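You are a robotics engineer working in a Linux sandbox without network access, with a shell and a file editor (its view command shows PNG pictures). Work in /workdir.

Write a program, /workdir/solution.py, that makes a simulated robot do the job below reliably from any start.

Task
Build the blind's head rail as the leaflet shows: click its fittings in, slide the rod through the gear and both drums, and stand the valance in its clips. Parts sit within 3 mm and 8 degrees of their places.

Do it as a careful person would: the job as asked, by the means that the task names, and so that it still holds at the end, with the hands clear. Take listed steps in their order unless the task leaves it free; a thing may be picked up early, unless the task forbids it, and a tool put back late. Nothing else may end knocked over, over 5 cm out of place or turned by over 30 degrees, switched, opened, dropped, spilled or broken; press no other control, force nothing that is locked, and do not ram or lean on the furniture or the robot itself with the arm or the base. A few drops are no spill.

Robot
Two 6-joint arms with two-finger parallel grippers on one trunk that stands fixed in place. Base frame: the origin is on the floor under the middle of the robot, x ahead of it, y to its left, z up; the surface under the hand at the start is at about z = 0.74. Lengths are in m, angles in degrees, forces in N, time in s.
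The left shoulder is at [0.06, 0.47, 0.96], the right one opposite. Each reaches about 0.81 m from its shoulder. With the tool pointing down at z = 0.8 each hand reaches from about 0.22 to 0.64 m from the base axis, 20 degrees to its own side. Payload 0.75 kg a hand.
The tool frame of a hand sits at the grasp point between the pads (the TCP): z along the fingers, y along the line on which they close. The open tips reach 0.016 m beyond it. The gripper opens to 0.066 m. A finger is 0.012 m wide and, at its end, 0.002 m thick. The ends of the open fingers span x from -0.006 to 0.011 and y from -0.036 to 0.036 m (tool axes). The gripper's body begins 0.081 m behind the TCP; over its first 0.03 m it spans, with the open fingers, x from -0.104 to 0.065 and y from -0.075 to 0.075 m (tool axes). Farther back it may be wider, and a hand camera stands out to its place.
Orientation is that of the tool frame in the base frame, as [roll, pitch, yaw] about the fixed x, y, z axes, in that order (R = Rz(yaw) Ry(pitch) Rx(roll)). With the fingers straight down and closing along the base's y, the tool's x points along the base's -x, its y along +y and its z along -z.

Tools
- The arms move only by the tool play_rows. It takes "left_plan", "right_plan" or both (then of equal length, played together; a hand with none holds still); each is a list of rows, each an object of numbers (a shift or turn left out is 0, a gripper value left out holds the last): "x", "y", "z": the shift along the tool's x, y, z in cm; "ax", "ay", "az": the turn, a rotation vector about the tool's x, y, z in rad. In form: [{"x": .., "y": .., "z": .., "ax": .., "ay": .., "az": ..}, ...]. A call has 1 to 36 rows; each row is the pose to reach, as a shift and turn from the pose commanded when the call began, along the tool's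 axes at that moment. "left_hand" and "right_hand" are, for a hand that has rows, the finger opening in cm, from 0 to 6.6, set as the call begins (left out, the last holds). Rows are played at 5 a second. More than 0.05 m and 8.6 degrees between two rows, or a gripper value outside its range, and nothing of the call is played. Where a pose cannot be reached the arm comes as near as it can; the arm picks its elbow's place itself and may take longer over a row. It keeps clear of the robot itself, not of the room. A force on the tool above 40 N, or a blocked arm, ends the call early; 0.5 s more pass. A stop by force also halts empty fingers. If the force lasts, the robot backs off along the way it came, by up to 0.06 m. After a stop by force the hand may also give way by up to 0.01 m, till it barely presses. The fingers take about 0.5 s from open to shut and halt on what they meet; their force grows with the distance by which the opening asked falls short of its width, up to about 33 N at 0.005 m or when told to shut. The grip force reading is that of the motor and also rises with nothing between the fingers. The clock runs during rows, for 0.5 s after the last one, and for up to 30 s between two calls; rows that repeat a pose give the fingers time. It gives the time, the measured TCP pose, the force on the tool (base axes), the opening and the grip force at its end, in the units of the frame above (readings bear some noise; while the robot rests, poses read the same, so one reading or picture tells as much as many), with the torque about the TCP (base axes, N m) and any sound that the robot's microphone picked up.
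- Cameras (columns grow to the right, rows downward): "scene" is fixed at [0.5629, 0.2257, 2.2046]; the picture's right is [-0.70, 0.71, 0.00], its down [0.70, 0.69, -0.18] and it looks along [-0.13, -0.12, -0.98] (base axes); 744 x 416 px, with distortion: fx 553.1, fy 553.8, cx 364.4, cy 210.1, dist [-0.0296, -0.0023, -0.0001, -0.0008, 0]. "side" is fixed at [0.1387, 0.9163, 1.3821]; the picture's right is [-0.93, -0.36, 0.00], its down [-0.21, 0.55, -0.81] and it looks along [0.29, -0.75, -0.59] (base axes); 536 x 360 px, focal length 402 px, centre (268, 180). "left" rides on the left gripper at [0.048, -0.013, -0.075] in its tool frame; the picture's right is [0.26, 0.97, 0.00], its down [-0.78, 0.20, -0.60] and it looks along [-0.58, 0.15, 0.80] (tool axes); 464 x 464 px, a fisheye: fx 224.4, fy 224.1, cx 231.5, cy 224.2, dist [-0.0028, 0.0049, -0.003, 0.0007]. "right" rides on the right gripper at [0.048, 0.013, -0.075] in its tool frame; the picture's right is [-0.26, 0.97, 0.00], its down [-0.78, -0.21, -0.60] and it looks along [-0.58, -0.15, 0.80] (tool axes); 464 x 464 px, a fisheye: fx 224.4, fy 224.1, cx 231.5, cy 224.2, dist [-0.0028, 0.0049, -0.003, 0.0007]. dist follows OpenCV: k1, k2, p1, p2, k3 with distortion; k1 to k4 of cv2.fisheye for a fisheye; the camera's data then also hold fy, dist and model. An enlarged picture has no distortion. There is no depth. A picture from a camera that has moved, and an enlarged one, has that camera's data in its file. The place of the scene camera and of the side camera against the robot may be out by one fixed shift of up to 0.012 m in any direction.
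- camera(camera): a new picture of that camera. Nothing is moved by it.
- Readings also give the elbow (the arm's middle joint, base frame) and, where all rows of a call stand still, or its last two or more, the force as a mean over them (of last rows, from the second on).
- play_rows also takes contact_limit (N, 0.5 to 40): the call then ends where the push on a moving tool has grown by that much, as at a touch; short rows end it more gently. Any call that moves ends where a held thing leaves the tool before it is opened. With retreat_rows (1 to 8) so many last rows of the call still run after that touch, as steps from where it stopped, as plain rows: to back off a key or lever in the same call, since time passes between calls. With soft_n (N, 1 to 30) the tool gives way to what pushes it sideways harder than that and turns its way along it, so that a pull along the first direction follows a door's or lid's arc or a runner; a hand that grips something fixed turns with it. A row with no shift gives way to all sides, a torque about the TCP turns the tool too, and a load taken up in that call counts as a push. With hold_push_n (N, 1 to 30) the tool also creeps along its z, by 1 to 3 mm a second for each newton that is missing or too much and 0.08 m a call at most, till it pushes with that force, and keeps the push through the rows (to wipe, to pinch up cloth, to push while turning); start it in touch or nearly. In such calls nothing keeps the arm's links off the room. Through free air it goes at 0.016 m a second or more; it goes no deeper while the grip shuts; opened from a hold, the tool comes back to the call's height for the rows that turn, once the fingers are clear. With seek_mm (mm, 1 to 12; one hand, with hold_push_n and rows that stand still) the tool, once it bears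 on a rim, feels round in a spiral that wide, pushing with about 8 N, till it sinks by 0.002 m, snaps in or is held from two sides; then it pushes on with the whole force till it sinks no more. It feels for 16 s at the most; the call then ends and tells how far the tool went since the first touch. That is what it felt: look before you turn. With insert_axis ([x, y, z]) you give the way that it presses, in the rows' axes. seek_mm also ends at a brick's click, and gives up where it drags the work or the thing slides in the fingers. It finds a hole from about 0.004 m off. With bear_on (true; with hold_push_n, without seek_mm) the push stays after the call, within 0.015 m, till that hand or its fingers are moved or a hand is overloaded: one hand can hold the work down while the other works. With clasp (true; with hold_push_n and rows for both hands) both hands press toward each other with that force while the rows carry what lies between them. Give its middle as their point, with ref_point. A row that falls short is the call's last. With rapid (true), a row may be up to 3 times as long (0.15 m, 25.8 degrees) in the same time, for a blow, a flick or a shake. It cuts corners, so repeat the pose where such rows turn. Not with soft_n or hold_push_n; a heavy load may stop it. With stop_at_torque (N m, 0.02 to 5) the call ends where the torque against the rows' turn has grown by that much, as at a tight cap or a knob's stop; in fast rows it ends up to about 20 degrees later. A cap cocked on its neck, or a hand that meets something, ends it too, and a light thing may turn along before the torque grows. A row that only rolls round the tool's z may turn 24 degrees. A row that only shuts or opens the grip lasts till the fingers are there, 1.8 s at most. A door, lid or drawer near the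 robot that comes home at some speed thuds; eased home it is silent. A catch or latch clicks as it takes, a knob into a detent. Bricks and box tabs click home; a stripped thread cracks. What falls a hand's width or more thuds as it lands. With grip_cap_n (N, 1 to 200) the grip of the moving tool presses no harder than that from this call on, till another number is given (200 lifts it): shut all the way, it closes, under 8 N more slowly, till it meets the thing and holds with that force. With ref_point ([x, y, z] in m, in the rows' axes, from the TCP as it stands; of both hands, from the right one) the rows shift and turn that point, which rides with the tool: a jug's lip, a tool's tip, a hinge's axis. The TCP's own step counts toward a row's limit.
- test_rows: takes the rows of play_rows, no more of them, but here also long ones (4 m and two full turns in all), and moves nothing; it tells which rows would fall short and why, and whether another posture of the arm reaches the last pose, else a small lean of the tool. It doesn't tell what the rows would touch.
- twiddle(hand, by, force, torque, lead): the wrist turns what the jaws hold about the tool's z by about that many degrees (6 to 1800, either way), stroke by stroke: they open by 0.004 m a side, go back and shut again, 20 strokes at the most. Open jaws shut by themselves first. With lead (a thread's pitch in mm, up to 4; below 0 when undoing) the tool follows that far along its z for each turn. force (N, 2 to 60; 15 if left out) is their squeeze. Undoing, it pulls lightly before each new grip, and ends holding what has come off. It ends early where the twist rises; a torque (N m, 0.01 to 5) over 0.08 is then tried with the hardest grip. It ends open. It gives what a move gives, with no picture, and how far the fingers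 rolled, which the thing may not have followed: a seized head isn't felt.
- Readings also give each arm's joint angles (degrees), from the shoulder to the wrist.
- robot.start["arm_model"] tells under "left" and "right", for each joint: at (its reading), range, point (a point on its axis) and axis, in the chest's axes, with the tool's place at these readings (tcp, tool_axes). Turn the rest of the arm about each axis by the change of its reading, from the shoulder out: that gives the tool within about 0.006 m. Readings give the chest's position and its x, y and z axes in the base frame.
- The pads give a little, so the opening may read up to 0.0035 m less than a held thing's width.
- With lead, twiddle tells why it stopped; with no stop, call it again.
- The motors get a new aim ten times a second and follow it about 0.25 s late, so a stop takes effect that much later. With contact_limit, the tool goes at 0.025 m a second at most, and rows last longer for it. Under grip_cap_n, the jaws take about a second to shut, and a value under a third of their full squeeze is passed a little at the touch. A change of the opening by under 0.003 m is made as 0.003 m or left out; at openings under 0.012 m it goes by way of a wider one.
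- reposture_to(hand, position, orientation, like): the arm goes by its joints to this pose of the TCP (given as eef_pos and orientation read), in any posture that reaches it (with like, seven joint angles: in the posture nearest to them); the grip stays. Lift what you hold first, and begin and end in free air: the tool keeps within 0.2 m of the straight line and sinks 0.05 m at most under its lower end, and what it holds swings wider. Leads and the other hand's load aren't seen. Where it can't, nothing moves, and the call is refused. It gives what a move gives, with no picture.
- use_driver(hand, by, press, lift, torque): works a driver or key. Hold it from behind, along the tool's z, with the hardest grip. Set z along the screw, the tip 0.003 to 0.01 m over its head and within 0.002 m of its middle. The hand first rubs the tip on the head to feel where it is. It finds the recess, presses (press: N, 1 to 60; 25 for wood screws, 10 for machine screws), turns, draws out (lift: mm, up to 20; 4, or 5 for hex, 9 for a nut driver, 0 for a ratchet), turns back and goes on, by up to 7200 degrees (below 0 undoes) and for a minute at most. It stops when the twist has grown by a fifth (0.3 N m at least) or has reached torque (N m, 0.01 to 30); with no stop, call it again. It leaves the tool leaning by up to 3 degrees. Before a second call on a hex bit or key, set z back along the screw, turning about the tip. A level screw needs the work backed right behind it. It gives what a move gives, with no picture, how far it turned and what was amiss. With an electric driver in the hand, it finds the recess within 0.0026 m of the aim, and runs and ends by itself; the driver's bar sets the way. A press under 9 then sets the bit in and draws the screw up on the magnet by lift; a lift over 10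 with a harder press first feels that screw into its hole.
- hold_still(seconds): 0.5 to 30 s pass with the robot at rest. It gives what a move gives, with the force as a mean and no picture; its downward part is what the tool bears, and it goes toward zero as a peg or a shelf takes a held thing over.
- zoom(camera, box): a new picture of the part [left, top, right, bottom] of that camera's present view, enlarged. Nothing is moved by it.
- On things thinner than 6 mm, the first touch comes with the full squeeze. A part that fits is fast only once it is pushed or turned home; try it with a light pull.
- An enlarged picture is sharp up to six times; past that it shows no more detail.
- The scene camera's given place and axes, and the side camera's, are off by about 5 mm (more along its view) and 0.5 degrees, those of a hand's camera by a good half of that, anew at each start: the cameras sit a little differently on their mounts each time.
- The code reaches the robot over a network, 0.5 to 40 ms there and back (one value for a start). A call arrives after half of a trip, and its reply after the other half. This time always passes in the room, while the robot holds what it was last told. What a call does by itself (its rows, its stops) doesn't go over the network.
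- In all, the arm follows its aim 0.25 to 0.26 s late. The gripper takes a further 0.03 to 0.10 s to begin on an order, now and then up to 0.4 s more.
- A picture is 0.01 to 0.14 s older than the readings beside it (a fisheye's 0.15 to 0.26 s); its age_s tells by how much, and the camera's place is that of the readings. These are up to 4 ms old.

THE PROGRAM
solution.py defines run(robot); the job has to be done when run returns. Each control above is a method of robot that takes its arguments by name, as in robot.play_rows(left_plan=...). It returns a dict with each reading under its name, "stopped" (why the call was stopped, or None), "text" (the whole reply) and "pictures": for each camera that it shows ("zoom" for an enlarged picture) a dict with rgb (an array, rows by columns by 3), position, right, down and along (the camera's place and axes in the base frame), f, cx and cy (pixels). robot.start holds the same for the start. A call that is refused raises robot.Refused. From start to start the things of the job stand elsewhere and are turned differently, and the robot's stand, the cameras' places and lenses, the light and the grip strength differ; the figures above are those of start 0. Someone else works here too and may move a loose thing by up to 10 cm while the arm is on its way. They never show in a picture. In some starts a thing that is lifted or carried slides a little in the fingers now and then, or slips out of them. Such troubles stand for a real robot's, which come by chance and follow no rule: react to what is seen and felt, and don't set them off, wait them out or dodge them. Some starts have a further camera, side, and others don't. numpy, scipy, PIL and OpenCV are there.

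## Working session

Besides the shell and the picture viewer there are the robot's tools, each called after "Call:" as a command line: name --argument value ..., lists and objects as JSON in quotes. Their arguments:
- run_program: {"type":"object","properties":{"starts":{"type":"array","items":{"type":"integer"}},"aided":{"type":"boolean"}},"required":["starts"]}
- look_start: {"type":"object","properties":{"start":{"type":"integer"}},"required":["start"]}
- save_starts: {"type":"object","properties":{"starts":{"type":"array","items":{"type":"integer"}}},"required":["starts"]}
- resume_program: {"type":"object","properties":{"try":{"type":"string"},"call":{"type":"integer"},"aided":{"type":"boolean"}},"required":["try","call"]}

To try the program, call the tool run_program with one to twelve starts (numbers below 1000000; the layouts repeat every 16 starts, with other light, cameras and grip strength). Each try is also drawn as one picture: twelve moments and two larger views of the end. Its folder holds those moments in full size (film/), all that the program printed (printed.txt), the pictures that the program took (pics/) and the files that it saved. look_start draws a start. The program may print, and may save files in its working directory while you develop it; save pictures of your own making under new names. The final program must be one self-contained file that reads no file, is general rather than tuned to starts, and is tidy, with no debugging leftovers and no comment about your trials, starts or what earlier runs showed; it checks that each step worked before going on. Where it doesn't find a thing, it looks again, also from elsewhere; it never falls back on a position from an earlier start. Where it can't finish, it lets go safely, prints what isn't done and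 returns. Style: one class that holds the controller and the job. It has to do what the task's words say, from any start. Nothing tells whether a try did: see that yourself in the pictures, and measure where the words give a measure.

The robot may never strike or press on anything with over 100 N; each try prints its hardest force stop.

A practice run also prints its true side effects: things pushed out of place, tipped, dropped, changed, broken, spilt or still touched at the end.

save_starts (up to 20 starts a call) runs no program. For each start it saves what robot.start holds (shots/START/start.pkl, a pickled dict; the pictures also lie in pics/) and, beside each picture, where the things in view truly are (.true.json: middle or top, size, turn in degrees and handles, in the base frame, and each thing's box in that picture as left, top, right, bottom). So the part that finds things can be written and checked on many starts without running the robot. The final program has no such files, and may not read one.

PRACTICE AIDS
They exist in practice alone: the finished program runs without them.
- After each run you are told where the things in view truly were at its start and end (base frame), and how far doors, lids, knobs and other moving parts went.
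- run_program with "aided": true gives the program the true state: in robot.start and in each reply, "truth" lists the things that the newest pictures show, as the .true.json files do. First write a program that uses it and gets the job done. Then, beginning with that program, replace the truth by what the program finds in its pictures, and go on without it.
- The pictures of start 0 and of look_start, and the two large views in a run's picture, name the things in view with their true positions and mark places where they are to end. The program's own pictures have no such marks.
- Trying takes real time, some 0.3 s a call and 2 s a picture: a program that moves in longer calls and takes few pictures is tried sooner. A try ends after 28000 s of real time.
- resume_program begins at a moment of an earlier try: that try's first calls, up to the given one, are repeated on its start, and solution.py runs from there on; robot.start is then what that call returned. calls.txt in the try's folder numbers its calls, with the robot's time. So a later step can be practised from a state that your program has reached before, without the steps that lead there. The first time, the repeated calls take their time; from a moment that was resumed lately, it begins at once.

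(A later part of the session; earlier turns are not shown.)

```bash
cd /workdir && cat src/p_plan.py src/q_moves.py src/y_run.py
```

```text
    # ------------------------------------------------------------ planning

    def obstacles(self, but=()):
        return [(thing.kind.body, self.place(thing)) for thing in self.things
                if thing not in but and not thing.lost] + [(PLATFORM, np.eye(4))]

    def posture_cost(self, arm, tools):
        """What it costs to bring the tool to these poses from above."""
        lean = np.arccos(np.clip(-tools[..., 2, 2], -1, 1)) / (45 * DEG)
        return (np.maximum(*(strain(arm.chain, self.joints_for(arm, shift(z=up) @ tools)) for up in (0, 70)))
                + 0.6 * lean ** 2 + 12 * np.maximum(lean - 1.25, 0)
                + np.where(np.abs(tools[..., 2, 1]) < 0.36, 8 * tools[..., 2, 1] ** 2, np.inf))

    def ill_luck(self, tools):
        """What it costs to bring the tool to poses like those in which something has gone wrong."""
        return sum(2.0 * (np.abs((tools - tool) @ TIP * (1, 1, 1, 30)).max((-1, -2)) < 0.2) for tool in self.mishaps)

    @staticmethod
    def opening_for(tool, width, obstacles, own, least):
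        """The best opening with which to come down around a thing or to leave it, and what its tightness costs."""
        shut, best = hand_room(tool, width, obstacles), (np.inf, width)
        for slack in (16 * MM, 10 * MM, 6 * MM, 3.5 * MM):
            opening = min(max(width + slack, 0.0125), OPEN)
            if shut > 0.3 * MM and slack >= least:
                room = min(shut, hand_room(tool, opening, obstacles))
                around = min(hand_room(shift(z=up) @ tool, opening, [own]) for up in (0, 8, 16))
                if min(room, around) > 0.3 * MM:
                    tight = (max(1 - room / (4 * MM), 0) ** 2 * 1.5 + max(1 - around / least, 0) ** 2)
                    best = min(best, (tight - slack, opening))
        return best

    def table_grid(self, step):
        """Points just above the table, as far as it is known from what stood on it."""
        edges = ConvexHull(self.table_marks[self.table_marks[:, 2] < TABLE + 0.01, :2]).equations
        grid = box(np.arange(*WORK_AREA[:2], step), np.arange(*WORK_AREA[2:], step), (TABLE + 0.003,))
        return grid[(grid[:, :2] @ edges[:, :2].T + edges[:, 2]).max(1) < -0.03]

    def free_spots(self, thing, most=24):
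        """Places on the table where there is room to put this small thing down."""
        others, grid, spots = self.obstacles([thing]), self.table_grid(0.01), []
        room = np.minimum(clearance(grid, others, 0.08), clearance(grid + 0.015 * Z, others, 0.08))
        room -= thing.kind.body.radius + 0.004
        far = np.linalg.norm(grid - self.place(self.rail)[:3, 3], axis=1)
        while len(spots) < most and room.max() > 0:
            spots.append(grid[np.argmax(room - 0.01 * far - (room <= 0))])
            room[np.linalg.norm(grid - spots[-1], axis=1) < 0.05] = -1
        return np.array(spots).reshape(-1, 3) * (1, 1, 0) + TABLE * Z

    def stations(self, thing):
        """Poses in which the thing can wait for a new grip: a list for each of its rests, then one for the fin."""
        spots, board = self.free_spots(thing), self.thing_of(BOARD)
        lying = [[pose(spot) @ turn(Z, yaw) @ rest for spot in spots for yaw in range(0, 360, 20)]
                 for rest in thing.kind.rests[:thing.kind.steady]]
        hanging = [self.place(board) @ frame for frame in ON_FIN if thing.kind is CLIP and not board.lost]
        others, corners = self.obstacles([thing, board]), thing.kind.body.corners
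        return [*lying, [frame for frame in hanging if clearance(apply(frame, corners), others).min() > 0.008]]

    def ways_to_hold(self, thing, rough):
        """Tools, widths, costs and twists: of the thing's proper grips, then of twisted ones or of the one it is in."""
        ways = [thing.kind.grips]
        if thing.parent in self.arms:
            twist = np.cross(Y, thing.frame[:3, np.argmax(np.abs(thing.frame[1, :3]))])
            ways.append(Record(tools=[inverse(thing.frame)], widths=[thing.parent.gripped], costs=[0], twists=[twist]))
        elif rough:
            more = twisted(thing.kind.grips)
            near = np.isfinite([self.posture_cost(arm, self.place(thing) @ more.tools) for arm in self.arms]).any(0)
            ways.append(Record(**{key: values[near] for key, values in vars(more).items()}))
        return [np.concatenate([getattr(way, key) for way in ways]) for key in ('tools', 'widths', 'costs', 'twists')]

    def plan(self, thing, goals, detours=False, rough=False):
        """The first leg of the cheapest way to bring the thing into one of these poses, or None.

        With detours, a way may put the thing down a few times, to turn it over or to pass it to the other hand.
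        A hold is an arm with a grip at a station, which is a pose of the thing; station 0 is where the thing is now.
        """
        kind, holder = thing.kind, thing.parent if thing.parent in self.arms else None
        tools, widths, costs, twists = self.ways_to_hold(thing, rough)
        square = np.linalg.norm(twists, axis=1) < (20 if kind.long else 7.5) * DEG
        groups = [[self.place(thing)], goals, *(self.stations(thing) if detours else [[]])]
        stations, holds, first = np.array([frame for frames in groups for frame in frames]), [], 0
        for frames in filter(len, groups):
            room = np.array([[hand_room(frames[0] @ tool, width, [], care) for care in (1, 2.5)]
                             for tool, width in zip(tools, widths)])
            room[-1] += bool(holder) * DROP
            usable = np.flatnonzero((room[:, 0] > MM) & (square | (frames is not goals and frames is not groups[-1])))
            extra = costs / 2 + np.maximum(-room[:, 1], 0) / (4 * MM) + 0.5 * (frames is groups[-1])
            poses = np.array(frames)[:, None] @ tools[usable]
            for side, arm in enumerate(self.arms):
                cost = self.posture_cost(arm, poses) + self.ill_luck(poses) + extra[usable]
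                at, grip = np.nonzero(np.isfinite(cost))
                holds.append(np.array([first + at, 2 * usable[grip] + side, cost[at, grip]]))
            first += len(frames)
        holds = np.hstack(holds)
        if holder:
            holds = np.column_stack([(0, 2 * len(tools) - 2 + self.arms.index(holder), 0), holds[:, holds[0] > 0]])
        at, grip, cost = holds[0].astype(int), holds[1].astype(int), holds[2]
        final, hangs = (at > 0) & (at <= len(goals)), at >= len(stations) - len(groups[-1])
        obstacles, openings = self.obstacles([thing]), {0: None} if holder else {}

        def examine(k):
            frame, way = stations[at[k]], grip[k] // 2
            if holder and way == len(tools) - 1 and frame[2, 3] < TABLE + 0.06:
                frame = pose(np.clip(1.5 * MM - hand_room(frame @ tools[way], widths[way], []), 0, DROP) * Z) @ frame
            tight, openings[k] = self.opening_for(frame @ tools[way], widths[way], obstacles, (kind.body, frame),
                                                  (3 if final[k] else 5) * MM)
            cost[k] += tight

        def cheapest(values, keys):
            return np.flatnonzero(keys)[np.argmin(values[keys])]

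        for k in np.flatnonzero(at <= len(goals))[bool(holder):] if detours else ():
            examine(k)
        for _ in range(2000):
            taken, legs = np.where(at == 0, cost, np.inf), []
            for _ in range(4 if detours else 1):
                by_grip, by_station = np.full(2 * len(tools), np.inf), np.full(len(stations), np.inf)
                np.minimum.at(by_grip, grip, taken)
                put = by_grip[grip] + cost
                legs.append((taken, put))
                np.minimum.at(by_station, at, np.where(at > len(goals), put, np.inf))
                taken = by_station[at] + cost + 1.5
            totals = [put[final].min(initial=np.inf) for _, put in legs]
            if not np.isfinite(min(totals)):
                return None
            way, ends = [], final
            for taken, put in legs[np.argmin(totals)::-1]:
                way.insert(0, cheapest(put, ends))
                way.insert(0, cheapest(taken, grip == grip[way[0]]))
                ends = at == at[way[0]]
            fresh = [k for k in way if k not in openings]
            if not fresh:
                (pick, put), used = way[:2], grip[way[0]] // 2
                sweep = np.vstack([hand_points(stations[at[k]] @ tools[grip[k] // 2], openings[k] or 0) for k in way])
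                return Record(arm=self.arms[grip[pick] % 2], grip=tools[used], width=widths[used], twist=twists[used],
                              opening=openings[pick], frame=stations[at[put]], release=openings[put], final=final[put],
                              hangs=hangs[put], cost=min(totals), sweep=sweep)
            for k in set(fresh):
                examine(k)
        return None

    def next_leg(self, thing, goals):
        direct = self.plan(thing, goals)
        if direct and direct.cost < 2.5:
            return direct
        leg = self.plan(thing, goals, detours=True)
        return leg if leg or thing.parent in self.arms else self.plan(thing, goals, detours=True, rough=True)

    def in_the_way(self, thing, goals):
        """The loose things that keep this one from its goals, and the points that the hand would sweep without them."""
        loose = [other for other in self.things if other.kind in (*FITTINGS, VALANCE) and other.step is None
                 and other is not thing and not other.lost]
        for other in loose:
            other.lost = True
        leg = self.next_leg(thing, goals)
        for other in loose:
            other.lost = False
        if leg is None:
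            return [], None
        rooms = [clearance(leg.sweep, [(other.kind.body, self.place(other))], 0.03).min() for other in loose]
        return [loose[k] for k in np.argsort(rooms) if rooms[k] < 0.025], leg.sweep

    def places_aside(self, thing, sweep):
        """Poses on the table in which this loose thing is out of the hand's sweep."""
        if thing.kind is VALANCE:
            return self.standing_places(thing)
        rest = max(thing.kind.rests[:thing.kind.steady], key=lambda rest: rest[2, :3] @ self.place(thing)[2, :3])
        return [pose(spot) @ turn(Z, yaw) @ rest for spot in self.free_spots(thing, 60) for yaw in range(0, 360, 20)
                if np.linalg.norm((sweep - spot)[:, :2], axis=1).min() > 0.05]

    def rail_move(self):
        """A short way along the table that brings the rail's seats better within reach, or None if none is needed."""
        rail, others = self.place(self.rail), self.obstacles([self.rail])
        seats = apply(rail, [step.seat[:3, 3] for step in STEPS if step.kind in (GEAR, LOCK, CRADLE)])
        outline = apply(rail, box(np.linspace(-0.222, 0.222, 75), (-0.028, -0.014, 0, 0.014, 0.028), (0.004,)))

        def stretch(move):
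            reaches = [np.linalg.norm((seats + move - arm.chain.shoulder)[:, :2], axis=1) for arm in self.arms]
            return np.linalg.norm(np.maximum(np.minimum(*reaches) - 0.6, 0)) + 0.1 * np.linalg.norm(move)

        def rooms(move):
            return np.array([clearance(outline + move, [other], 0.022).min() for other in others])

        here, moves = np.zeros(3), box(np.arange(-0.04, 0.001, 0.004), np.arange(-0.04, 0.041, 0.004), (0,))
        for move in sorted(moves[np.linalg.norm(moves, axis=1) <= 0.04], key=stretch):
            if stretch(move) < stretch(here) - 0.012 and (rooms(move) > rooms(here) - MM).all():
                return move
        return None

    def standing_places(self, valance):
        """Poses in which the valance stands free on the table, as far from other things as can be."""
        others, grid = self.obstacles([valance]), self.table_grid(0.02)
        line = box(np.linspace(-0.225, 0.225, 31), (0,), (0.003, 0.03, 0.05))
        frames = [pose((x, y, TABLE)) @ turn(Z, yaw) for x, y, _ in grid for yaw in range(0, 180, 15)]
        frames = [frame for frame in frames if np.isfinite(self.posture_cost(self.arms[0], frame @ shift(z=45) @ DOWN))]
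        rooms = [clearance(apply(frame, line), others, 0.07).min() for frame in frames]
        return [frames[k] for k in np.argsort(rooms)[::-1][:40] if rooms[k] > max(max(rooms) - 0.015, 0.015)]

    # ------------------------------------------------------------ moving about

    def other(self, arm):
        return self.arms[arm.side > 0]

    def moving_points(self, arm, tool):
        """Points on the hand and on what it holds, with the tool in this pose."""
        points = hand_points(tool, arm.width)
        if arm.held:
            body = arm.held.kind.body
            points = np.vstack([points, apply(tool @ arm.held.frame, np.vstack([body.corners, body.points[::12]]))])
        return points

    def raised(self, arm, tool):
        """This pose of the tool, lifted to the cruising height."""
        return pose(max(CRUISE - self.moving_points(arm, tool)[:, 2].min(), 0) * Z) @ tool

    def travel(self, arm, goal, opening=None):
        """Swings the arm to these joint readings, with the shoulder lifted wherever the way would be too low."""
        if arm.bearing or self.moving_points(arm, self.place(arm))[:, 2].min() < CRUISE - 0.012:
            self.rise(arm)
        way, obstacles = goal - arm.joints, self.obstacles([arm.held])
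        count = math.ceil(np.abs(way / (np.array([3.2, 3.2, 4, 6, 6, 6.5]) * DEG)).max()) + 2
        shares = np.cumsum(np.minimum(np.minimum(np.arange(count), np.arange(count)[::-1]) + 1, 3))
        path, lifts = arm.joints + way * (shares / shares[-1])[:, None], np.zeros(count)

        def spare(q):
            points = self.moving_points(arm, self.tool_at(arm, q))
            return min(points[:, 2].min() - CRUISE + 0.005, clearance(points, obstacles, 0.03).min() - 0.02)

        least = min(spare(arm.joints), spare(goal), 0) - MM
        for k, q in enumerate(path[:-1]):
            while lifts[k] < 40 * DEG and spare(q - lifts[k] * np.eye(6)[1]) < least:
                lifts[k] += DEG
        apart = np.abs(np.arange(count) - np.arange(count)[:, None])
        path[:-1, 1] -= np.maximum(lifts - 1.5 * DEG * apart, 0).max(1)[:-1]
        arm.parked = False
        self.follow(arm, path, opening, rest=2)

    def park(self, arm):
        if not arm.parked:
            self.travel(arm, np.array([75 * arm.side, -30, 115, 0, 95, 0]) * DEG, None if arm.held else OPEN)
            arm.parked = True

    def go_to(self, arm, tool, opening=None, alone=True):
        """Brings the tool over this pose at the cruising height or more; if alone, with the other arm parked."""
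        self.target = tool
        if alone:
            self.park(self.other(arm))
        self.travel(arm, self.joints_for(arm, self.raised(arm, tool)), opening)

    # ------------------------------------------------------------ picking up and putting down

    def rise(self, arm):
        self.glide(arm, self.raised(arm, self.place(arm)), 9 * MM)

    @staticmethod
    def holds(arm):
        return arm.width > max(0.4 * arm.gripped, MM)

    def take_hold(self, arm, thing, tool, width, twist=0 * Z):
        """Comes down around the thing to this pose and shuts the fingers. The thing then rides on the tool."""
        top = apply(self.place(thing), thing.kind.body.corners)[:, 2].max()
        self.glide(arm, pose((top - hand_points(tool, arm.opening)[:, 2].min() + 0.004) * Z) @ tool)
        self.sink(arm, tool, 7 * MM)
        if np.linalg.norm(gap(tool @ TIP, self.place(arm) @ TIP)[:3]) > 1.5 * MM:
            self.glide(arm, tool)
        opening, askew = arm.opening, np.linalg.norm(twist)
        self.set_fingers(arm, 0)
        if not (width - 0.012 * askew) * math.cos(askew) - 4.5 * MM < arm.width < width + 2 * MM + 0.012 * askew:
            self.set_fingers(arm, opening)
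            thing.lost = True
            raise RuntimeError(f'the fingers missed the {thing.kind.name}')
        arm.held, arm.gripped = thing, arm.width
        arm.way_back = Record(arm=arm, frame=self.place(thing), release=opening, tool=tool, tried=False)
        settled = gap(inverse(self.place(arm) @ TIP) @ tool @ TIP, np.eye(4)) * (1, 0, 1, 0, 1, 0)
        settled[3:] += 0.7 * twist
        frame = nudge(TIP, settled) @ inverse(tool @ TIP) @ self.place(thing)
        self.restate(thing, arm, frame, (0, 0, 0, *(0.4 * twist / DEG)))
        self.loosen(thing, (0.8, 0.3, 0.8, 1, 0.5, 0.4) if thing.kind.long else (1.2, 0.3, 1.2, 1, 4, 1), TIP[:3, 3])

    def grasp(self, thing, leg):
        self.go_to(leg.arm, self.place(thing) @ leg.grip, leg.opening)
        if not self.look(leg.arm, [thing], None if thing.kind.long else self.middle_of(thing))[0]:
            thing.lost = True
            raise RuntimeError(f'the {thing.kind.name} is not where it was')
        self.take_hold(leg.arm, thing, self.place(thing) @ leg.grip, leg.width, leg.twist)

    def check_hold(self, arm):
        if not self.holds(arm):
            raise RuntimeError(f'the {arm.held.kind.name} has slipped from the fingers')

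    def pick(self, thing, leg):
        self.grasp(thing, leg)
        self.rise(leg.arm)
        self.check_hold(leg.arm)
        self.look(leg.arm, [thing], None if thing.kind.long else apply(self.place(leg.arm), TIP[:3, 3]), 0)

    def let_go(self, arm, opening):
        self.set_fingers(arm, opening)
        arm.held = None

    def put_down(self, thing, leg):
        arm = leg.arm
        self.go_to(arm, leg.frame @ inverse(thing.frame))
        self.check_hold(arm)
        self.look(arm, [thing], apply(self.place(arm), TIP[:3, 3]))
        tool = leg.frame @ inverse(thing.frame)
        self.glide(arm, shift(z=25 if thing.kind.long else 8) @ tool)
        self.sink(arm, pose(max(-hand_room(tool, arm.width, []), -1.5 * MM) * Z) @ tool, 4 * MM)
        self.let_go(arm, leg.release)
        self.sighted(thing, arm.camera, leg.frame, (1.5, 1.5, 0.1, 0.1, 0.1, 0.1 / thing.kind.body.radius))
        self.rise(arm)

    def put_back(self, arm):
        """Puts the held thing back as it lay. If the arm can't do that, the hand lets go where it took hold."""
        thing, leg = arm.held, arm.way_back
        if not leg.tried and np.isfinite(self.posture_cost(arm, leg.frame @ inverse(thing.frame))):
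            leg.tried = True
            return self.put_down(thing, leg)
        lowest = apply(leg.tool @ thing.frame, thing.kind.body.corners)[:, 2].min()
        leg.frame = pose(max(TABLE - lowest, 0) * Z) @ leg.tool @ thing.frame
        self.put_down(thing, leg)
        thing.lost = True

    def recover(self):
        """After a trouble: lifts the hands, notes what has left them, and puts back what they still hold."""
        for arm in self.arms:
            if arm.held and not self.holds(arm):
                self.attach(arm.held, None, np.zeros(6))
                arm.held.lost, arm.held = True, None
            self.rise(arm)
        for arm in self.arms:
            if arm.held:
                self.put_back(arm)

    # ------------------------------------------------------------ the whole job

    def shift_rail(self):
        """Slides the empty rail a little way along the table, if its seats are at the edge of the arms' reach."""
        move, start = self.rail_move(), self.place(self.rail)
        leg = None if move is None else self.plan(self.rail, [pose(move) @ start])
        if leg:
            self.grasp(self.rail, leg)
            try:
                self.glide(leg.arm, pose(move) @ self.place(leg.arm), 4 * MM)
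            finally:
                self.let_go(leg.arm, leg.release)
                self.sighted(self.rail, leg.arm.camera, pose(move) @ start, (3, 3, 0.1, 0.1, 0.1, 1.5))
                self.rise(leg.arm)
            self.look(leg.arm, [self.rail])

    def prepare(self):
        for arm in self.arms:
            self.take_over(arm)
        self.survey()
        if self.rail.lost:
            self.search(self.rail)
        self.table_marks = np.vstack([apply(frame, body.corners) for body, frame in self.obstacles()[:-1]])
        for arm in self.arms:
            self.calibrate(arm)
        self.shift_rail()

    def latch_again(self):
        """If a latch was heard to open, presses on the fitted parts, the nearest first, till it is heard to shut."""
        fitted = [thing for thing in self.things if thing.step and thing.step.clicks]
        for thing in sorted(fitted, key=lambda thing: np.linalg.norm(self.middle_of(thing) - self.target[:3, 3])):
            if self.clicks < len(fitted):
                arm = min(self.arms, key=lambda arm: np.linalg.norm(self.middle_of(thing) - arm.chain.shoulder))
                corners = apply(thing.step.seat, thing.kind.body.corners) / MM
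                self.park(self.other(arm))
                with contextlib.suppress(RuntimeError):
                    self.press(arm, presses([corners[corners[:, 2] > corners[:, 2].max() - 0.1].mean(0)]), 28)
        if self.clicks < len(fitted):
            print('A latch was heard to open, and no click tells that it has shut again.')
        self.clicks = len(fitted)

    def is_done(self, step):
        return any(thing.step is step for thing in self.things)

    def carry_out(self, step):
        """Does one step of the leaflet. After a trouble it tidies up, looks at the table afresh and tries again."""
        self.mishaps = []
        for tries in range(12):
            try:
                if tries:
                    self.recover()
                    self.disturbed |= not any(thing.lost for thing in self.things if thing.kind is step.kind)
                if self.disturbed:
                    self.survey()
                if self.rail.lost:
                    self.search(self.rail)
                if not self.is_done(step):
                    (self.fit_rod if step.kind is ROD else self.fit_part)(step)
                return self.latch_again()
            except (RuntimeError, self.robot.Refused) as trouble:
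                print(f'While fitting {step.name}: {trouble}.')
                self.mishaps.append(self.target)
        raise RuntimeError(f'{step.name} could not be fitted')

    def run(self):
        try:
            self.prepare()
            for step in STEPS:
                self.carry_out(step)
        except Exception as trouble:
            print(f'Giving up: {trouble}.')
        for _ in range(3):
            try:
                self.recover()
                for arm in self.arms:
                    self.park(arm)
                break
            except Exception as trouble:
                print(f'While clearing the hands: {trouble}.')
        undone = [step.name for step in STEPS if not self.is_done(step)]
        print(f'Not done: {", ".join(undone)}.' if undone else 'The head rail is built.')


def run(robot):
    HeadRailJob(robot).run()
```

```bash
cd /workdir && cat src/d_shapes.py
```

```text
# ---------------------------------------------------------------- the gripper (mm, in the tool's frame)

TABLE = 0.74
OPEN = 0.066
DROP = 0.004                    # how far a thing may fall, where the fingers would meet the table before it does
CRUISE = TABLE + 0.075          # the height at which the hand and its load pass over the work
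TIP = shift(3.8, 0, 15.6)       # the middle between the fingertips


def finger_pieces():
    """The finger on the +y side of the shut gripper."""
    def corners(x, z, outer):
        return [(x, 0.098 * (15.65 - z) - 0.1, z), (x, outer, z)]

    front, back = corners(19.2, -38.5, 25.7), corners(-22.9, -44.6, 28.5)
    knuckle = [p for a in np.arange(24) * math.pi / 12
               for p in corners(21.1 + 7.8 * math.sin(a), 7.8 * math.cos(a) - 51.3, 24.2)]
    root = front + corners(-22.9, -44.6, 24.2) + corners(-26.3, -56, 24.2) + corners(21.1, -56, 24.2)
    return [np.vstack([box((-1.4, 9.0), (-0.1, 0.02), (15.65,)), front, back]), np.array(knuckle), np.array(root)]


def hand_probes():
    """Points on the hand's surface: their places, how they move with the opening, and the room that each needs."""
    def outline(x0, x1, y, z):
        xs, ys = (np.linspace(low, high, math.ceil((high - low) / 10) + 1) for low, high in ((x0, x1), (-y, y)))
        return np.vstack([box((x0, x1), ys, (z,)), box(xs[1:-1], (-y, y), (z,))])

    rows = []
    for depth in (0, 2, 4.5, 7, 10, 13, 16, 20, 24, 28, 33, 38, 44, 50, 57, 65, 74, 85):
        x0, x1, y0, y1 = (np.interp(depth, (0, 54, 62, 85), side) for side in
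                          ((-2, -21.5, -26, -27), (9.5, 21, 29, 27), (0, 5.3, 6, 6), (0.8, 26, 26, 24)))
        xs = np.linspace(x0, x1, 5)
        ring = [(x, y1) for x in xs] + [(x, y0) for x in xs[::2]] + [(x, (y0 + y1) / 2) for x in (x0, x1)]
        rows += [(x, side * y, 15.65 - depth, side / 2, max(depth - 25, 0) * 0.06) for x, y in ring for side in (1, -1)]
    body = [outline(-27, 27, 75, -81), outline(43, 65, 24, -73), outline(-104, -47, 21, -94),
            box((-27, 27), (-75, -38, 0, 38, 75), (-105,)), box((65,), (-24, -8, 8, 24), (-90,)),
            box((-104,), (-21, 0, 21), (-109, -125)), box((-35, 35), (-35, 35), (-140, -175, -215))]
    rows = np.array(rows + [(*point, 0, 5) for point in np.vstack(body)])
    return Record(points=rows[:, :3] * MM, spread=rows[:, 3:4] * Y, room=rows[:, 4] * MM)


def hand_points(tool, opening):
    return apply(tool, HAND.points + HAND.spread * opening)


def hand_room(tool, opening, obstacles, care=1.0):
    """How much room the hand has to spare in this pose."""
    points = hand_points(tool, opening)
    return (np.minimum(clearance(points, obstacles), points[:, 2] - TABLE + 1.5 * MM) - care * HAND.room).min()


FINGERS = [solid([mirrored(piece, 1, side) for piece in finger_pieces()]) for side in (1, -1)]
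FINGER_ROOTS = [solid([box((-24, 19), (-side * 6, side * 22), (-81, -54))], spacing=20) for side in (1, -1)]
PALM = solid([box((-27, 30), (-75, 75), (-110, -80))], spacing=20)
HAND = hand_probes()
ARM_BASES = [barrel([(835, 112), (960, 112)], side * 470, 60, 16)[:, ::-1] for side in (1, -1)]
PLATFORM = solid([box((-200, 185), (-605, 605), (780, 835)), *ARM_BASES], spacing=50)


# ---------------------------------------------------------------- the kit (mm; x along the rail, z up)

def both_ways(piece, x=-1, y=1):
    return [piece, mirrored(piece, x, y)]


def rail_pieces():
    ribs = (-220.6, -205.2, -187.2, -157.1, -121.8, -77.7, 77.7, 121.8, 150.1, 186.3, 205.2, 220.6)
    nubs = [x + side * 10.9 for x in (-139, 0, 139) for side in (1, -1)]
    return ([box((-222, 222), (-28.5, 28.5), (0, 1.9))] + both_ways(box((-222, 222), (26.1, 28.5), (0, 39.8)), 1, -1)
            + [box((x - 1, x + 1), (-15.1, 15.1), (1.9, 7.5)) for x in ribs]
            + [box((x - 1.5, x + 1.5), (-28.5, -26.1), (39.8, 42.5)) for x in nubs])


def rest_pieces():
    blocks = [((-13, 63), (0, 6)), ((-12.9, 8.6), (6, 16)), ((-12.9, -5.3), (6, 22.2)), ((5.3, 8.6), (6, 22.2)),
              ((33.4, 39.4), (6, 25.8)), ((47.3, 53.4), (6, 25.8))]
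    return [box((-110, 110), (15.2, 35), (0, 6))] + [p for ys, zs in blocks for p in both_ways(box((110, 130), ys, zs))]


def board_pieces():
    return ([box((-150, 150), (-30, 30), (0, 6)), box((-6, 144), (0, 1.8), (6, 40))]
            + [box((x - 12.5, x + 12.5), (y - 0.8, y + 0.8), (6, 8.6)) for x in (-115, -40) for y in (-12.8, 12.8)])


def cradle_pieces():
    post = prism((15, 20), [(7.55, 3.2), (20.1, 3.2), (20.1, 34.6), (11, 34.6), (7.55, 24.7)])
    return ([box((-20, 20), (-25, 25), (0, 3.2))] + both_ways(box((15, 20), (-7.55, 7.55), (3.2, 13.4)))
            + both_ways(post) + both_ways(mirrored(post, 1, -1)))


def clip_pieces():
    span = (-7.9, 7.9)
    return [prism(span, [(-3, 0), (0, 4.1), (0, 42), (-1.4, 42), (-3, 40.4)]), box(span, (0, 6.4), (38.2, 42)),
            prism(span, [(3.3, 38.2), (6.4, 38.2), (6.4, 26.1), (4.6, 26.1), (3.3, 28.6)]),
            box(span, (-13.1, -3), (0, 4.1)),
            prism(span, [(-13.1, 4.1), (-10, 4.1), (-10, 16.2), (-12, 21.2), (-13.1, 21.2)])]


def resting_poses(body, twins):
    """The poses in which the body can lie on a level top, the steadiest first."""
    cells = np.random.default_rng(0).uniform(body.low, body.high, (4000, 3))
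    middle = cells[piece_depths(body, cells).min(1) < 0].mean(0)
    planes, found = ConvexHull(body.corners).equations, []
    for plane in planes[np.argsort(-(planes[:, :3] @ middle + planes[:, 3]))]:
        down = plane[:3]
        if any((twin[:3, :3] @ down) @ other[2, :3] < -0.97 for _, other in found for twin in twins):
            continue
        forth = unit(np.cross(Y if abs(down[1]) < 0.8 else Z, -down))
        frame = pose((0, 0, -plane[3]), [forth, np.cross(-down, forth), -down])
        corners = apply(frame, body.corners)
        foot = ConvexHull(corners[corners[:, 2] < 0.01 * MM, :2]).equations
        margin = -(foot[:, :2] @ apply(frame, middle)[:2] + foot[:, 2]).max()
        if margin > 0.8 * MM:
            frame[:2, 3] = -apply(frame, body.centre)[:2]
            found.append((margin / apply(frame, middle)[2], frame))
    return [frame for _, frame in sorted(found, key=lambda one: -one[0])]


def kind(name, pieces, tint, fillet=0.0, spacing=1.0, twins=(), rolls=False, count=1, rests=None, usual=1, steady=1):
    """A kind of thing. Its twins are the turns about its middle that leave it looking the same.

    It is mostly found in the first `usual` of its rests, and may be put down in the first `steady`.
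    """
    body = solid(pieces, fillet, spacing)
    twins = [np.eye(4)] + [pose(body.centre) @ turn(axis, 180) @ pose(-body.centre) for axis in twins]
    return Record(name=name, body=body, tint=np.float32(tint), twins=twins, rolls=rolls, count=count, usual=usual,
                  steady=steady, long=body.radius > 0.1, rests=rests or resting_poses(body, twins))


# A tint is a list of shades: (brightness, red, blue) against the table in logarithms, then their spreads.
WHITE = [(0.6, -0.13, 0.09, 0.4, 0.05, 0.07)]
GREY = [(0.4, -0.18, 0.16, 0.35, 0.05, 0.06)]
CREAM = [(0.67, -0.1, -0.01, 0.3, 0.04, 0.06)]
BLUE = [(0.0, -0.58, 0.52, 0.45, 0.2, 0.16)]
WOOD = [(0.4, 0.065, -0.16, 0.25, 0.04, 0.08), (-0.35, 0.2, -0.38, 0.3, 0.05, 0.1)]
BLACK = [(-0.25, -0.125, 0.125, 0.35, 0.05, 0.06), (-1.15, -0.04, 0.06, 0.3, 0.08, 0.1)]
BRASS = [(0.1, 0.04, -0.6, 0.5, 0.07, 0.2)]
ORANGE = [(0.4, 0.01, -0.18, 0.25, 0.035, 0.06), (0.5, 0.14, -0.32, 0.25, 0.06, 0.2),
          (-0.1, 0.29, -0.7, 0.3, 0.05, 0.18), (-0.85, 0.41, -1.0, 0.35, 0.08, 0.22)]

LEVEL = [np.eye(4)]
RAIL = kind('head rail', rail_pieces(), WHITE, 0.3, 1.5, rests=LEVEL)
REST = kind('rest', rest_pieces(), WOOD, 0.0, 1.5, rests=LEVEL)
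BOARD = kind('board', board_pieces(), WOOD, 0.0, 1.5, rests=LEVEL)
LEAFLET = kind('leaflet', [prism((-210, 210), [(0, 0), (148, 257), (149, 256.4), (1, 0)])], WHITE, 0.0, 3.0,
               rests=LEVEL)
ROD = kind('tilt rod', [barrel([(-176, 1.5), (-168, 3.2), (168, 3.2), (176, 1.5)], sides=16)], GREY, 0.0, 1.5,
           rolls=True, rests=[shift(z=3)])
VALANCE = kind('valance', [box((-225, 225), (-3, 3), (0, 52))], WHITE, 0.3, 1.5, (Z,), rests=LEVEL)
GEAR = kind('tilt gear', [box((-13, 13), (-25, 25), (0, 8.4)), barrel([(-13, 13), (13, 13)], 0, 20.6)]
            + both_ways(box((-11.2, 11.2), (10.7, 22.8), (8.4, 28.8)), 1, -1), GREY, 0.8, twins=(Z,), steady=2)
LOCK = kind('cord lock', [box((-16, 16), (-25, 25), (0, 8.3))] + both_ways(box((12.3, 16), (-20, 20), (8.3, 31.7)))
            + both_ways(barrel([(-12.3, 4.8), (12.3, 4.8)], 8.1, 23.6, 16), 1, -1), BLACK + BRASS, 0.5,
            twins=(Z,), steady=3)
CRADLE = kind('drum cradle', cradle_pieces(), CREAM, 0.3, twins=(Z,), count=2, steady=3)
DRUM = kind('ladder drum', [barrel([(-20, 7), (20, 7)]), barrel([(-13.5, 11.6), (-12, 13), (12, 13), (13.5, 11.6)])],
            BLUE, twins=(X, Y, Z), rolls=True, count=2, rests=[shift(z=13), shift(z=20) @ turn(Y, 90)])
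COVER = kind('drum cover', [box((-21, 21), (-22, 22), (7.3, 9.7)), box((-4.9, 4.9), (-14.7, 14.7), (9.7, 19.8))]
             + both_ways(prism((15, 20), [(-9.2, 7.3), (9.2, 7.3), (-7, 0), (7, 0)])), GREY, 0.3, twins=(Z,), count=2)
PLATE = kind('end plate', [box((-5.5, 5.5), (-25.5, 25.5), (0, 36.7))], BLACK, 0.3, twins=(X, Y, Z), count=2, steady=3)
PLATE.rests.insert(1, PLATE.rests[0] @ PLATE.twins[3])
CLIP = kind('valance clip', clip_pieces(), ORANGE, 0.2, 0.7, count=3, usual=2, steady=2)
CLIP.rests.sort(key=lambda rest: -abs(rest[2, 0]))
FITTINGS = [GEAR, LOCK, CRADLE, DRUM, COVER, PLATE, CLIP]


# ---------------------------------------------------------------- how the parts can be held, and where they go

def grips(kind, pinches):
    """All ways to hold a thing, from pinches given as (middle, closing axis, width, cost).

    Each way has the tool's pose in the thing's frame, with the fingertips a little past the pinch's middle.
    It costs more if a finger that strays a little would snag on the thing.
    """
    found = {}
    for middle, axis, width, cost in pinches:
        for twin, side, angle in itertools.product(kind.twins, (1, -1), np.arange(0, 360, 7.5)):
            closing = side * twin[:3, :3] @ axis
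            forth = rotation(closing * angle * DEG) @ np.roll(axis, 1)
            tool = pose(apply(twin, np.array(middle) * MM) + 3 * MM * forth,
                        np.array([np.cross(closing, forth), closing, forth]).T) @ inverse(TIP)
            points = hand_points(tool, width * MM)
            if piece_depths(kind.body, points).min() > -0.5 * MM:
                strays = [points + 2.5 * MM * way for way in (*np.eye(3), *-np.eye(3)) if not way @ axis]
                snags = piece_depths(kind.body, np.vstack(strays)).min() < -0.5 * MM
                found[tuple(np.round(tool, 4).flat)] = tool, width * MM, cost + 2 * snags
    tools, widths, costs = map(np.array, zip(*found.values()))
    return Record(tools=tools, widths=widths, costs=costs, twists=np.zeros((len(tools), 3)))


def twisted(ways):
    """These grips with the fingers askew on the thing: not fit for placing it exactly, but they reach more."""
    rows = []
    for tool, width, cost in zip(ways.tools, ways.widths, ways.costs):
        for roll, degrees in itertools.product((1, 2), (-38, -26, -16, -8, 8, 16, 26, 38)):
            twist, angle = np.roll(tool[:3, 1], roll) * degrees * DEG, abs(degrees) * DEG
            span = (width + 0.01 * math.sin(angle)) / math.cos(angle)
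            if span < OPEN - 5 * MM:
                askew = nudge(tool @ TIP, (0, 0, 0, *twist)) @ inverse(TIP)
                rows.append((askew, span, cost + 2 + abs(degrees) / 8, twist @ tool[:3, :3]))
    return Record(**dict(zip(('tools', 'widths', 'costs', 'twists'), map(np.array, zip(*rows)))))


GEAR.grips = grips(GEAR, [((0, 0, 14), X, 26, 0), ((0, 0, 27), X, 26, 0.6), ((0, 0, 19), Y, 45.6, 0)])
LOCK.grips = grips(LOCK, [((0, 0, 18), X, 32, 0), ((0, 0, 26), X, 32, 0.4), ((0, 0, 4.2), Y, 50, 1)])
CRADLE.grips = grips(CRADLE, [((0, 0, 11), X, 40, 0), ((0, 13, 20), X, 40, 0.7), ((0, 14.5, 28), X, 40, 1.2),
                              ((17.5, 0, 18), Y, 40.2, 2)])
DRUM.grips = grips(DRUM, [((0, 0, 0), Y, 26, 0), ((4.5, 0, 0), Y, 26, 0.5), ((0, 0, 0), X, 40, 2)])
COVER.grips = grips(COVER, [((0, 0, 16), X, 9.8, 0), ((0, 0, 16), Y, 29.4, 0.3), ((0, 0, 18), X, 9.8, 0.8),
                            ((0, 0, 18), Y, 29.4, 1), ((0, 0, 8.5), Y, 44, 1.5), ((0, 0, 6), X, 42, 2)])
PLATE.grips = grips(PLATE, [((0, 0, 22), X, 11, 0), ((0, 0, 30), X, 11, 0.4), ((0, 0, 18.35), Y, 51, 0.3),
                            ((1.5, 0, 22), Y, 51, 0), ((0, 0, 18.35), Z, 36.7, 0.5)])
CLIP.grips = grips(CLIP, [((0, 1.7, 34), Y, 9.4, 0), ((2, 1.7, 36), Y, 9.4, 0.3), ((-2, 1.7, 36), Y, 9.4, 0.3),
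                          ((0, -6.55, 11), Y, 13.1, 1), ((0, -1, 21), Z, 42, 2)])
VALANCE.grips = grips(VALANCE, [((x, 0, 45), Y, 6, x / 60) for x in (24, 45, 66)])
RAIL.grips = grips(RAIL, [((x, -27.3, 34), Y, 2.4, abs(x) / 60) for x in (-90, -60, -30, 30, 60, 90)])


def rod_grips(places, rolls, leans, depths):
    """Ways to hold the rod from above, leaning toward its rear end, with the fingertips so far past its axis."""
    ways = np.array(list(itertools.product(places, rolls, leans, depths)))
    tools = [shift(x) @ turn(X, roll) @ turn(Y, -lean) @ DOWN @ shift(z=depth) @ inverse(TIP)
             for x, roll, lean, depth in ways]
    return Record(tools=np.array(tools), widths=np.full(len(ways), 6 * MM), twists=np.zeros((len(ways), 3)),
                  costs=np.abs(ways[:, 0] + 25) / 100 + max(depths) - ways[:, 3])


ROD.grips = rod_grips((0, -25, -50), range(-45, 46, 15), range(0, 46, 5), (4, 2, 1))


def presses(spots, ways=range(0, 360, 30)):
    """Poses in which the shut fingers press down on these spots of the rail, leaning in these ways."""
    turns = [turn(Z, way) @ turn(Y, lean) @ turn(Z, yaw) @ DOWN
             for way in ways for lean in range(0, 46, 9) for yaw in range(0, 360, 15)]
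    return np.array([shift(x, y, z + 5.2 * abs(tool[2, 0])) @ tool @ inverse(TIP)
                     for x, y, z in spots for tool in turns])


# The rail is held down by the right cover's knob, or by its floor near the right end.
RAIL_HOLDS = presses([(99.8, 0, 50.4), (213, 0, 1.9), (193, 0, 1.9), (193, 16, 1.9), (211, 18, 1.9)], range(-90, 1, 15))
# The shut fingers push the rod in these poses about its rear end.
ROD_PUSHES = np.array([turn(X, roll) @ turn(Y, -lean) @ turn(Z, 90 * side) @ DOWN @ shift(0, 3 * side, 6.5)
                       for roll in range(-30, 31, 5) for lean in (5, 10, 15) for side in (1, -1)]) @ inverse(TIP)
ROD_TIP, ROD_AXIS = 176, 23.7
HOLES = (-185, -120, 80)        # where the holes of the gear and of the drums begin along the rail
SLOTS = [(ROD, REST, shift(0, 0, 19)), (VALANCE, REST, shift(0, 43.3, 6)), (VALANCE, RAIL, shift(0, -35, 5.7))]
# A clip can wait on the board's fin for a new grip.
ON_FIN = [shift(x, 0.9, 6) @ turn(Z, yaw) @ shift(y=-1.9) for x in range(15, 130, 18) for yaw in (0, 180)]
FIN_GATES = ((34, -2), (8, 0))
DRUM_DROP = 5                   # a drum is let go this far above its seat, which leaves the fingers more room


def leaflet_steps():
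    """Each step has a kind of thing, its seat on the rail, and the gates on its way down to there.

    A gate is a narrow gap: how high above its seat the thing is when it gets there, and how far aside it should be.
    """
    inside = ((37, 0), (4.5, 0))
    rows = [('the', GEAR, (-172.2, 0, 3), inside), ('the', LOCK, (168.2, 0, 3), inside)]
    for kind, z, gates in ((CRADLE, 3, inside), (DRUM, 23.8, ((16, 0),)), (COVER, 30.6, ((7, 0),))):
        rows += [('the left', kind, (-99.8, 0, z), gates), ('the right', kind, (99.8, 0, z), gates)]
    rows += [('the', ROD, (-24, 0, ROD_AXIS), ())]
    rows += [('the left', PLATE, (-213, 0, 3), inside), ('the right', PLATE, (213, 0, 3), inside)]
    for which, x in (('the left', -139), ('the middle', 0), ('the right', 139)):
        rows += [(which, CLIP, (x, -28.5, 1.6), ((38, -2), (13, 0)))]
    rows += [('the', VALANCE, (0, -35, 5.7), ((38, -3), (17, 0.5)))]
    return [Record(name=f'{which} {kind.name}', kind=kind, seat=shift(*place), gates=gates,
                   clicks=kind not in (DRUM, ROD, VALANCE))
            for which, kind, place, gates in rows]


STEPS = leaflet_steps()
```

```bash
cd /workdir && grep -n -E "CHECKPOINT|TROUBLE|MAKE ROOM|SHIFT RAIL|rail move|RAIL" runs/036_start98/log.txt | head -50; ls runs/036_start98; cat dbg.py | head -150
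```

```text
13: 104.1 c40 RAIL at [514.1 244.8 740.1]
14: 104.1 c40 RAIL now [514.1 244.8 740.1]
15: 104.1 c40 CHECKPOINT prep rail [514.1 244.8 740.1]
58: 229.9 c102 CHECKPOINT s0 rail [515.3 244.4 740.1]
89: 323.9 c146 CHECKPOINT s1 rail [515.  243.4 740.1]
110: 362.6 c167 CHECKPOINT s2 rail [515.2 243.1 740.1]
132: 411.9 c193 CHECKPOINT s3 rail [515.1 243.  740.1]
148: 445.3 c211 CHECKPOINT s4 rail [515.9 242.9 740.2]
164: 484.1 c231 CHECKPOINT s5 rail [515.9 243.2 740.2]
183: 514.4 c250 CHECKPOINT s6 rail [516.  243.  740.2]
201: 568.5 c274 CHECKPOINT s7 rail [515.8 243.  740.2]
209: 599.7 c286   rail moved [ 0.1  1.   0.  -0.   0.   0.2]
275: 654.0 c335   rail moved [-2.9  5.9  0.  -0.   0.  -0.1]
319: 745.0 c383   rail moved [ 0.1 -0.6  0.  -0.   0.   0.1]
320: 745.0 c383 CHECKPOINT s8 rail [515.9 218.4 740.1]
354: 869.1 c439 CHECKPOINT s9 rail [515.7 218.5 740.1]
393:1021.6 c505 TROUBLE it does not click this way up
441:1206.6 c592 CHECKPOINT s10 rail [514.3 218.2 740.1]
480:1308.3 c649 CHECKPOINT s11 rail [515.1 217.9 740.1]
501:1362.7 c679 CHECKPOINT s12 rail [515.4 219.2 740.1]
515:1423.0 c705 TROUBLE the valance clip is not where it was
545:1506.6 c764 MAKE ROOM clip
546:1506.6 c764 TROUBLE no way was found to bring the right valance clip to its place
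566:1571.1 c811 MAKE ROOM clip
567:1571.1 c811 TROUBLE no way was found to bring the right valance clip to its place
582:1628.7 c850 MAKE ROOM clip
583:1628.7 c850 TROUBLE no way was found to bring the right valance clip to its place
603:1693.1 c897 MAKE ROOM clip
604:1693.1 c897 TROUBLE no way was found to bring the right valance clip to its place
624:1759.0 c944 MAKE ROOM clip
625:1759.0 c944 TROUBLE no way was found to bring the right valance clip to its place
645:1825.4 c991 MAKE ROOM clip
646:1825.4 c991 TROUBLE no way was found to bring the right valance clip to its place
666:1892.5 c1038 MAKE ROOM clip
667:1892.5 c1038 TROUBLE no way was found to bring the right valance clip to its place
687:1961.4 c1085 MAKE ROOM clip
688:1961.4 c1085 TROUBLE no way was found to bring the right valance clip to its place
703:2023.8 c1124 MAKE ROOM clip
704:2023.8 c1124 TROUBLE no way was found to bring the right valance clip to its place
724:2093.5 c1171 MAKE ROOM clip
725:2093.5 c1171 TROUBLE no way was found to bring the right valance clip to its place
745:2161.8 c1218 MAKE ROOM clip
calls.log
calls.txt
ck_prep.pkl
ck_s0.pkl
ck_s1.pkl
ck_s10.pkl
ck_s11.pkl
ck_s12.pkl
ck_s2.pkl
ck_s3.pkl
ck_s4.pkl
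ck_s5.pkl
ck_s6.pkl
ck_s7.pkl
ck_s8.pkl
ck_s9.pkl
film
film.png
log.txt
ov
pics
printed.txt
raw
solution.py
import pickle,time,traceback,os,io,sys
np.set_printoptions(precision=1,suppress=True,linewidth=200)
KN={k.name:k for k in FITTINGS+[RAIL,BOARD,REST,LEAFLET,ROD,VALANCE]}
KN.update({s.name:s for s in STEPS})
class Proxy:
    def __init__(s,robot): s.r=robot; s.n=0; s.start=robot.start; s.Refused=robot.Refused; s.t=0; s.f=open('calls.log','w'); s.truth=None
    def __getattr__(s,name):
        def call(**k):
            r=getattr(s.r,name)(**k); s.n+=1; s.t=r.get('time',s.t); s.truth=r.get('truth',s.truth)
            s.f.write(f'--- {s.n} {name}\n'+r['text']+'\n'); s.f.flush(); return r
        return call
def short(t): return t.kind.name.split()[-1][:4] if hasattr(t.kind,'name') else 'fing'
class J(HeadRailJob):
    save_pics=True
    def log(s,*a): s.lf.write(f'{s.robot.t:6.1f} c{s.robot.n} '+' '.join(str(x) for x in a)+'\n'); s.lf.flush()
    def __init__(s,robot):
        s.lf=open('log.txt','w'); s.npic=0; os.makedirs('ov',exist_ok=True); super().__init__(Proxy(robot))
    def read(s,reply):
        r=super().read(reply)
        for l in reply['text'].splitlines():
            if l.startswith('heard'): s.log('  SOUND',l)
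        if reply.get('stopped'): s.log('STOP',reply['stopped'])
        if 'out of reach' in reply['text']: s.log('OUT OF REACH')
        return r
    def measure(s,picture,camera,things,*a,**k):
        before=[s.relative(t,camera) for t in things]; g=super().measure(picture,camera,things,*a,**k)
        if things and things[0].at is None: return g
        s.npic+=1; C=s.place(camera)
        s.log(f'  look{s.npic}',' '.join(f'{short(t)}{getattr(t,"found",0)*100:.0f}'+(f'{C[:3,:3]@gap(s.relative(t,camera),b)[:3]/MM}' if k<2 else '') for k,(t,b) in enumerate(zip(things,before))))
        if s.save_pics:
            items=[(t.kind.body,s.relative(t,camera)) for t in things]+[(b,inverse(C)@f) for b,f in s.screens(camera,things)]
            im=(255*(np.clip(picture['rgb'][...,::-1],0,255)/255.)**0.75).astype(np.uint8); im=cv2.resize(im,None,fx=2,fy=2,interpolation=cv2.INTER_CUBIC)
            for k in range(len(things)):
                e=edge_samples(picture,items,k,4,1500)
                for u,v in (project(picture,apply(items[k][1],e.points))+0.5)*2-0.5: cv2.circle(im,(int(u*16),int(v*16)),14,[(0,255,0),(0,0,255),(255,0,255),(0,255,255),(255,255,0)][k%5],-1,cv2.LINE_AA,4)
            cv2.imwrite(f'ov/{s.npic:03d}.jpg',im)
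        return g
    def err(s,arm,tool): return gap(s.place(arm)@TIP,tool@TIP)/DOUBT_UNITS
    def notice_shift(s,picture,camera,thing):
        b=thing.frame.copy(); super().notice_shift(picture,camera,thing)
        if not np.array_equal(b,thing.frame): s.log('  SHIFT',short(thing),'held' if thing.parent in s.arms else '',gap(thing.frame,b)/DOUBT_UNITS)
    def sink(s,arm,tool,*a,**k):
        n=s.robot.n; e=s.err(arm,tool); super().sink(arm,tool,*a,**k); s.log('  sink',s.robot.n-n,e[:3],'->',s.err(arm,tool),round(arm.drag[1]/DEG,2))
    def set_fingers(s,arm,o): super().set_fingers(arm,o); s.log(f'  fingers {o/MM:.1f} -> {arm.width/MM:.1f}')
    def bear_down(s,arm,force,*a,**k):
        T=s.place(arm); r=super().bear_down(arm,force,*a,**k); s.log('  bear',force,s.err(arm,T)); return r
    def pick(s,thing,leg):
        s.log('PICK',short(thing),leg.arm.name,f'w{leg.width/MM:.0f} o{leg.opening/MM:.0f} tw{np.linalg.norm(leg.twist)/DEG:.0f} final{int(leg.final)} cost{leg.cost:.1f}',s.middle_of(thing)/MM,'z',(s.place(thing)@leg.grip)[:3,2]*10); super().pick(thing,leg)
        s.log('  in hand',gap(inverse(TIP)@thing.frame@leg.grip@TIP,np.eye(4))/DOUBT_UNITS)
    def put_down(s,thing,leg): s.log('PUT',short(thing),leg.frame[:3,3]/MM); super().put_down(thing,leg)
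    def offset(s,thing,base,seat):
        r=super().offset(thing,base,seat)
        if getattr(s,'off_n',0)!=s.robot.n: s.off_n=s.robot.n; s.log('  offset',r,rotvec(s.relative(thing,base)[:3,:3]@seat[:3,:3].T)/DEG)
        return r
    def make_room(s,thing,goals): s.log('MAKE ROOM',short(thing)); super().make_room(thing,goals)
    def shift_rail(s): s.log('RAIL at',s.place(s.rail)[:3,3]/MM); super().shift_rail(); s.log('RAIL now',s.place(s.rail)[:3,3]/MM)
    def insert(s,thing,leg,*a):
        s.log('INSERT',short(thing),'on',short(a[0]),f'release{leg.release/MM:.0f}','z',(leg.frame@inverse(thing.frame))[:3,2]*10); r=super().insert(thing,leg,*a); s.log('  seated',r,thing.frame[:3,3]/MM,rotvec(thing.frame[:3,:3])/DEG); return r
    def slide(s,arm,tip,*a):
        r=super().slide(arm,tip,*a); s.log('  slide',round(tip),apply(s.relative(arm.held,s.rail),ROD_TIP*MM*X)/MM,rotvec(s.relative(arm.held,s.rail)[:3,:3])/DEG); return r
    def watch_rod(s,arm):
        super().watch_rod(arm); s.log('  watched',apply(s.relative(arm.held,s.rail),ROD_TIP*MM*X)/MM)
    def push_rod(s,rod,home):
        s.log('PUSH',round(s.rod_tip(rod),1)); s.pushing=True
        try: super().push_rod(rod,home)
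        finally: s.pushing=False
    def glide(s,arm,tool,*a,**k):
        super().glide(arm,tool,*a,**k)
        if getattr(s,'pushing',0): B=inverse(s.place(s.rail)); s.log('  glide',arm.name,(B@tool@TIP)[:3,3]/MM,'->',(B@s.place(arm)@TIP)[:3,3]/MM)
    def hold_rail(s,arm):
        super().hold_rail(arm); T=s.relative(arm,s.rail)@TIP; s.log('HOLD',T[:3,3]/MM,'z',T[:3,2]*10)
    def locate_rail(s,arm):
        b=s.place(s.rail); super().locate_rail(arm); s.log('  rail moved',gap(s.place(s.rail),b)/DOUBT_UNITS)
    def survey(s):
        s.log('SURVEY'); super().survey(); s.log('  lost',[short(t) for t in s.things if t.lost])
    def take_note(s,thing,seen,camera):
        if s.robot.t>40: s.log('  NOTE',short(thing),s.middle_of(thing)/MM,'->',apply(seen.frame,seen.kind.body.centre)/MM,'up',seen.frame[2,:3],f'm{seen.merit:.1f}')
        super().take_note(thing,seen,camera)
    def inspect(s,thing,spot):
        s.log('INSPECT',short(thing),spot/MM); r=super().inspect(thing,spot); s.log('  ->',r); return r
    def recover(s): s.log('TROUBLE',getattr(s,'last','')); super().recover()
    def fit_part(s,step):
        try: return super().fit_part(step)
        except Exception as e: s.last=str(e); raise
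    def fit_rod(s,step):
        try: return super().fit_rod(step)
        except Exception as e: s.last=str(e); raise
    def fit(s,picture,camera,things):
        s.nfit=getattr(s,'nfit',0)+1; return super().fit(picture,camera,things)
    def snap(s,camera,box=None):
        p=super().snap(camera,box); os.makedirs('raw',exist_ok=True); cv2.imwrite(f'raw/{s.robot.n:04d}.png',p['rgb'][...,::-1])
        node=s.scene if camera=='scene' else s.arms[camera=='right'].camera
        if node is not s.scene:
            with open(f'raw/{s.robot.n:04d}.pkl','wb') as f: s.pickler(f).dump(dict({k:v for k,v in s.__dict__.items() if k not in('robot','lf','table_marks')},shot=({k:v for k,v in p.items() if k!='rgb'},node)))
        return p
    def pickler(s,f):
        for a in s.arms: a.lens=dict(a.lens,rgb=np.zeros(a.lens['rgb'].shape[:2]+(0,)))
        class P(pickle.Pickler):
            def persistent_id(p,o): return next((n for n,k in KN.items() if k is o),None) if isinstance(o,Record) else None
        return P(f)
    def checkpoint(s,name):
        with open(f'ck_{name}.pkl','wb') as f: s.pickler(f).dump({k:v for k,v in s.__dict__.items() if k not in('robot','lf')})
        s.log('CHECKPOINT',name,'rail',s.place(s.rail)[:3,3]/MM)
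    def restore(s,fn):
        class U(pickle.Unpickler):
            def persistent_load(p,n): return KN[n]
        s.__dict__.update(U(open(fn,'rb')).load())
        for a in s.arms: a.bearing=getattr(a,'bearing',False)
        s.mishaps=[]; s.target=DOWN
    def press(s,arm,tools,force):
        s.log('PRESS',arm.name,(tools[0]@TIP)[:3,3]/MM,force)
        try: super().press(arm,tools,force)
        except Exception as e: s.log('  press failed',e); raise
        T=s.relative(arm,s.rail)@TIP; s.log('  pressed at',T[:3,3]/MM,'z',T[:3,2]*10)
```

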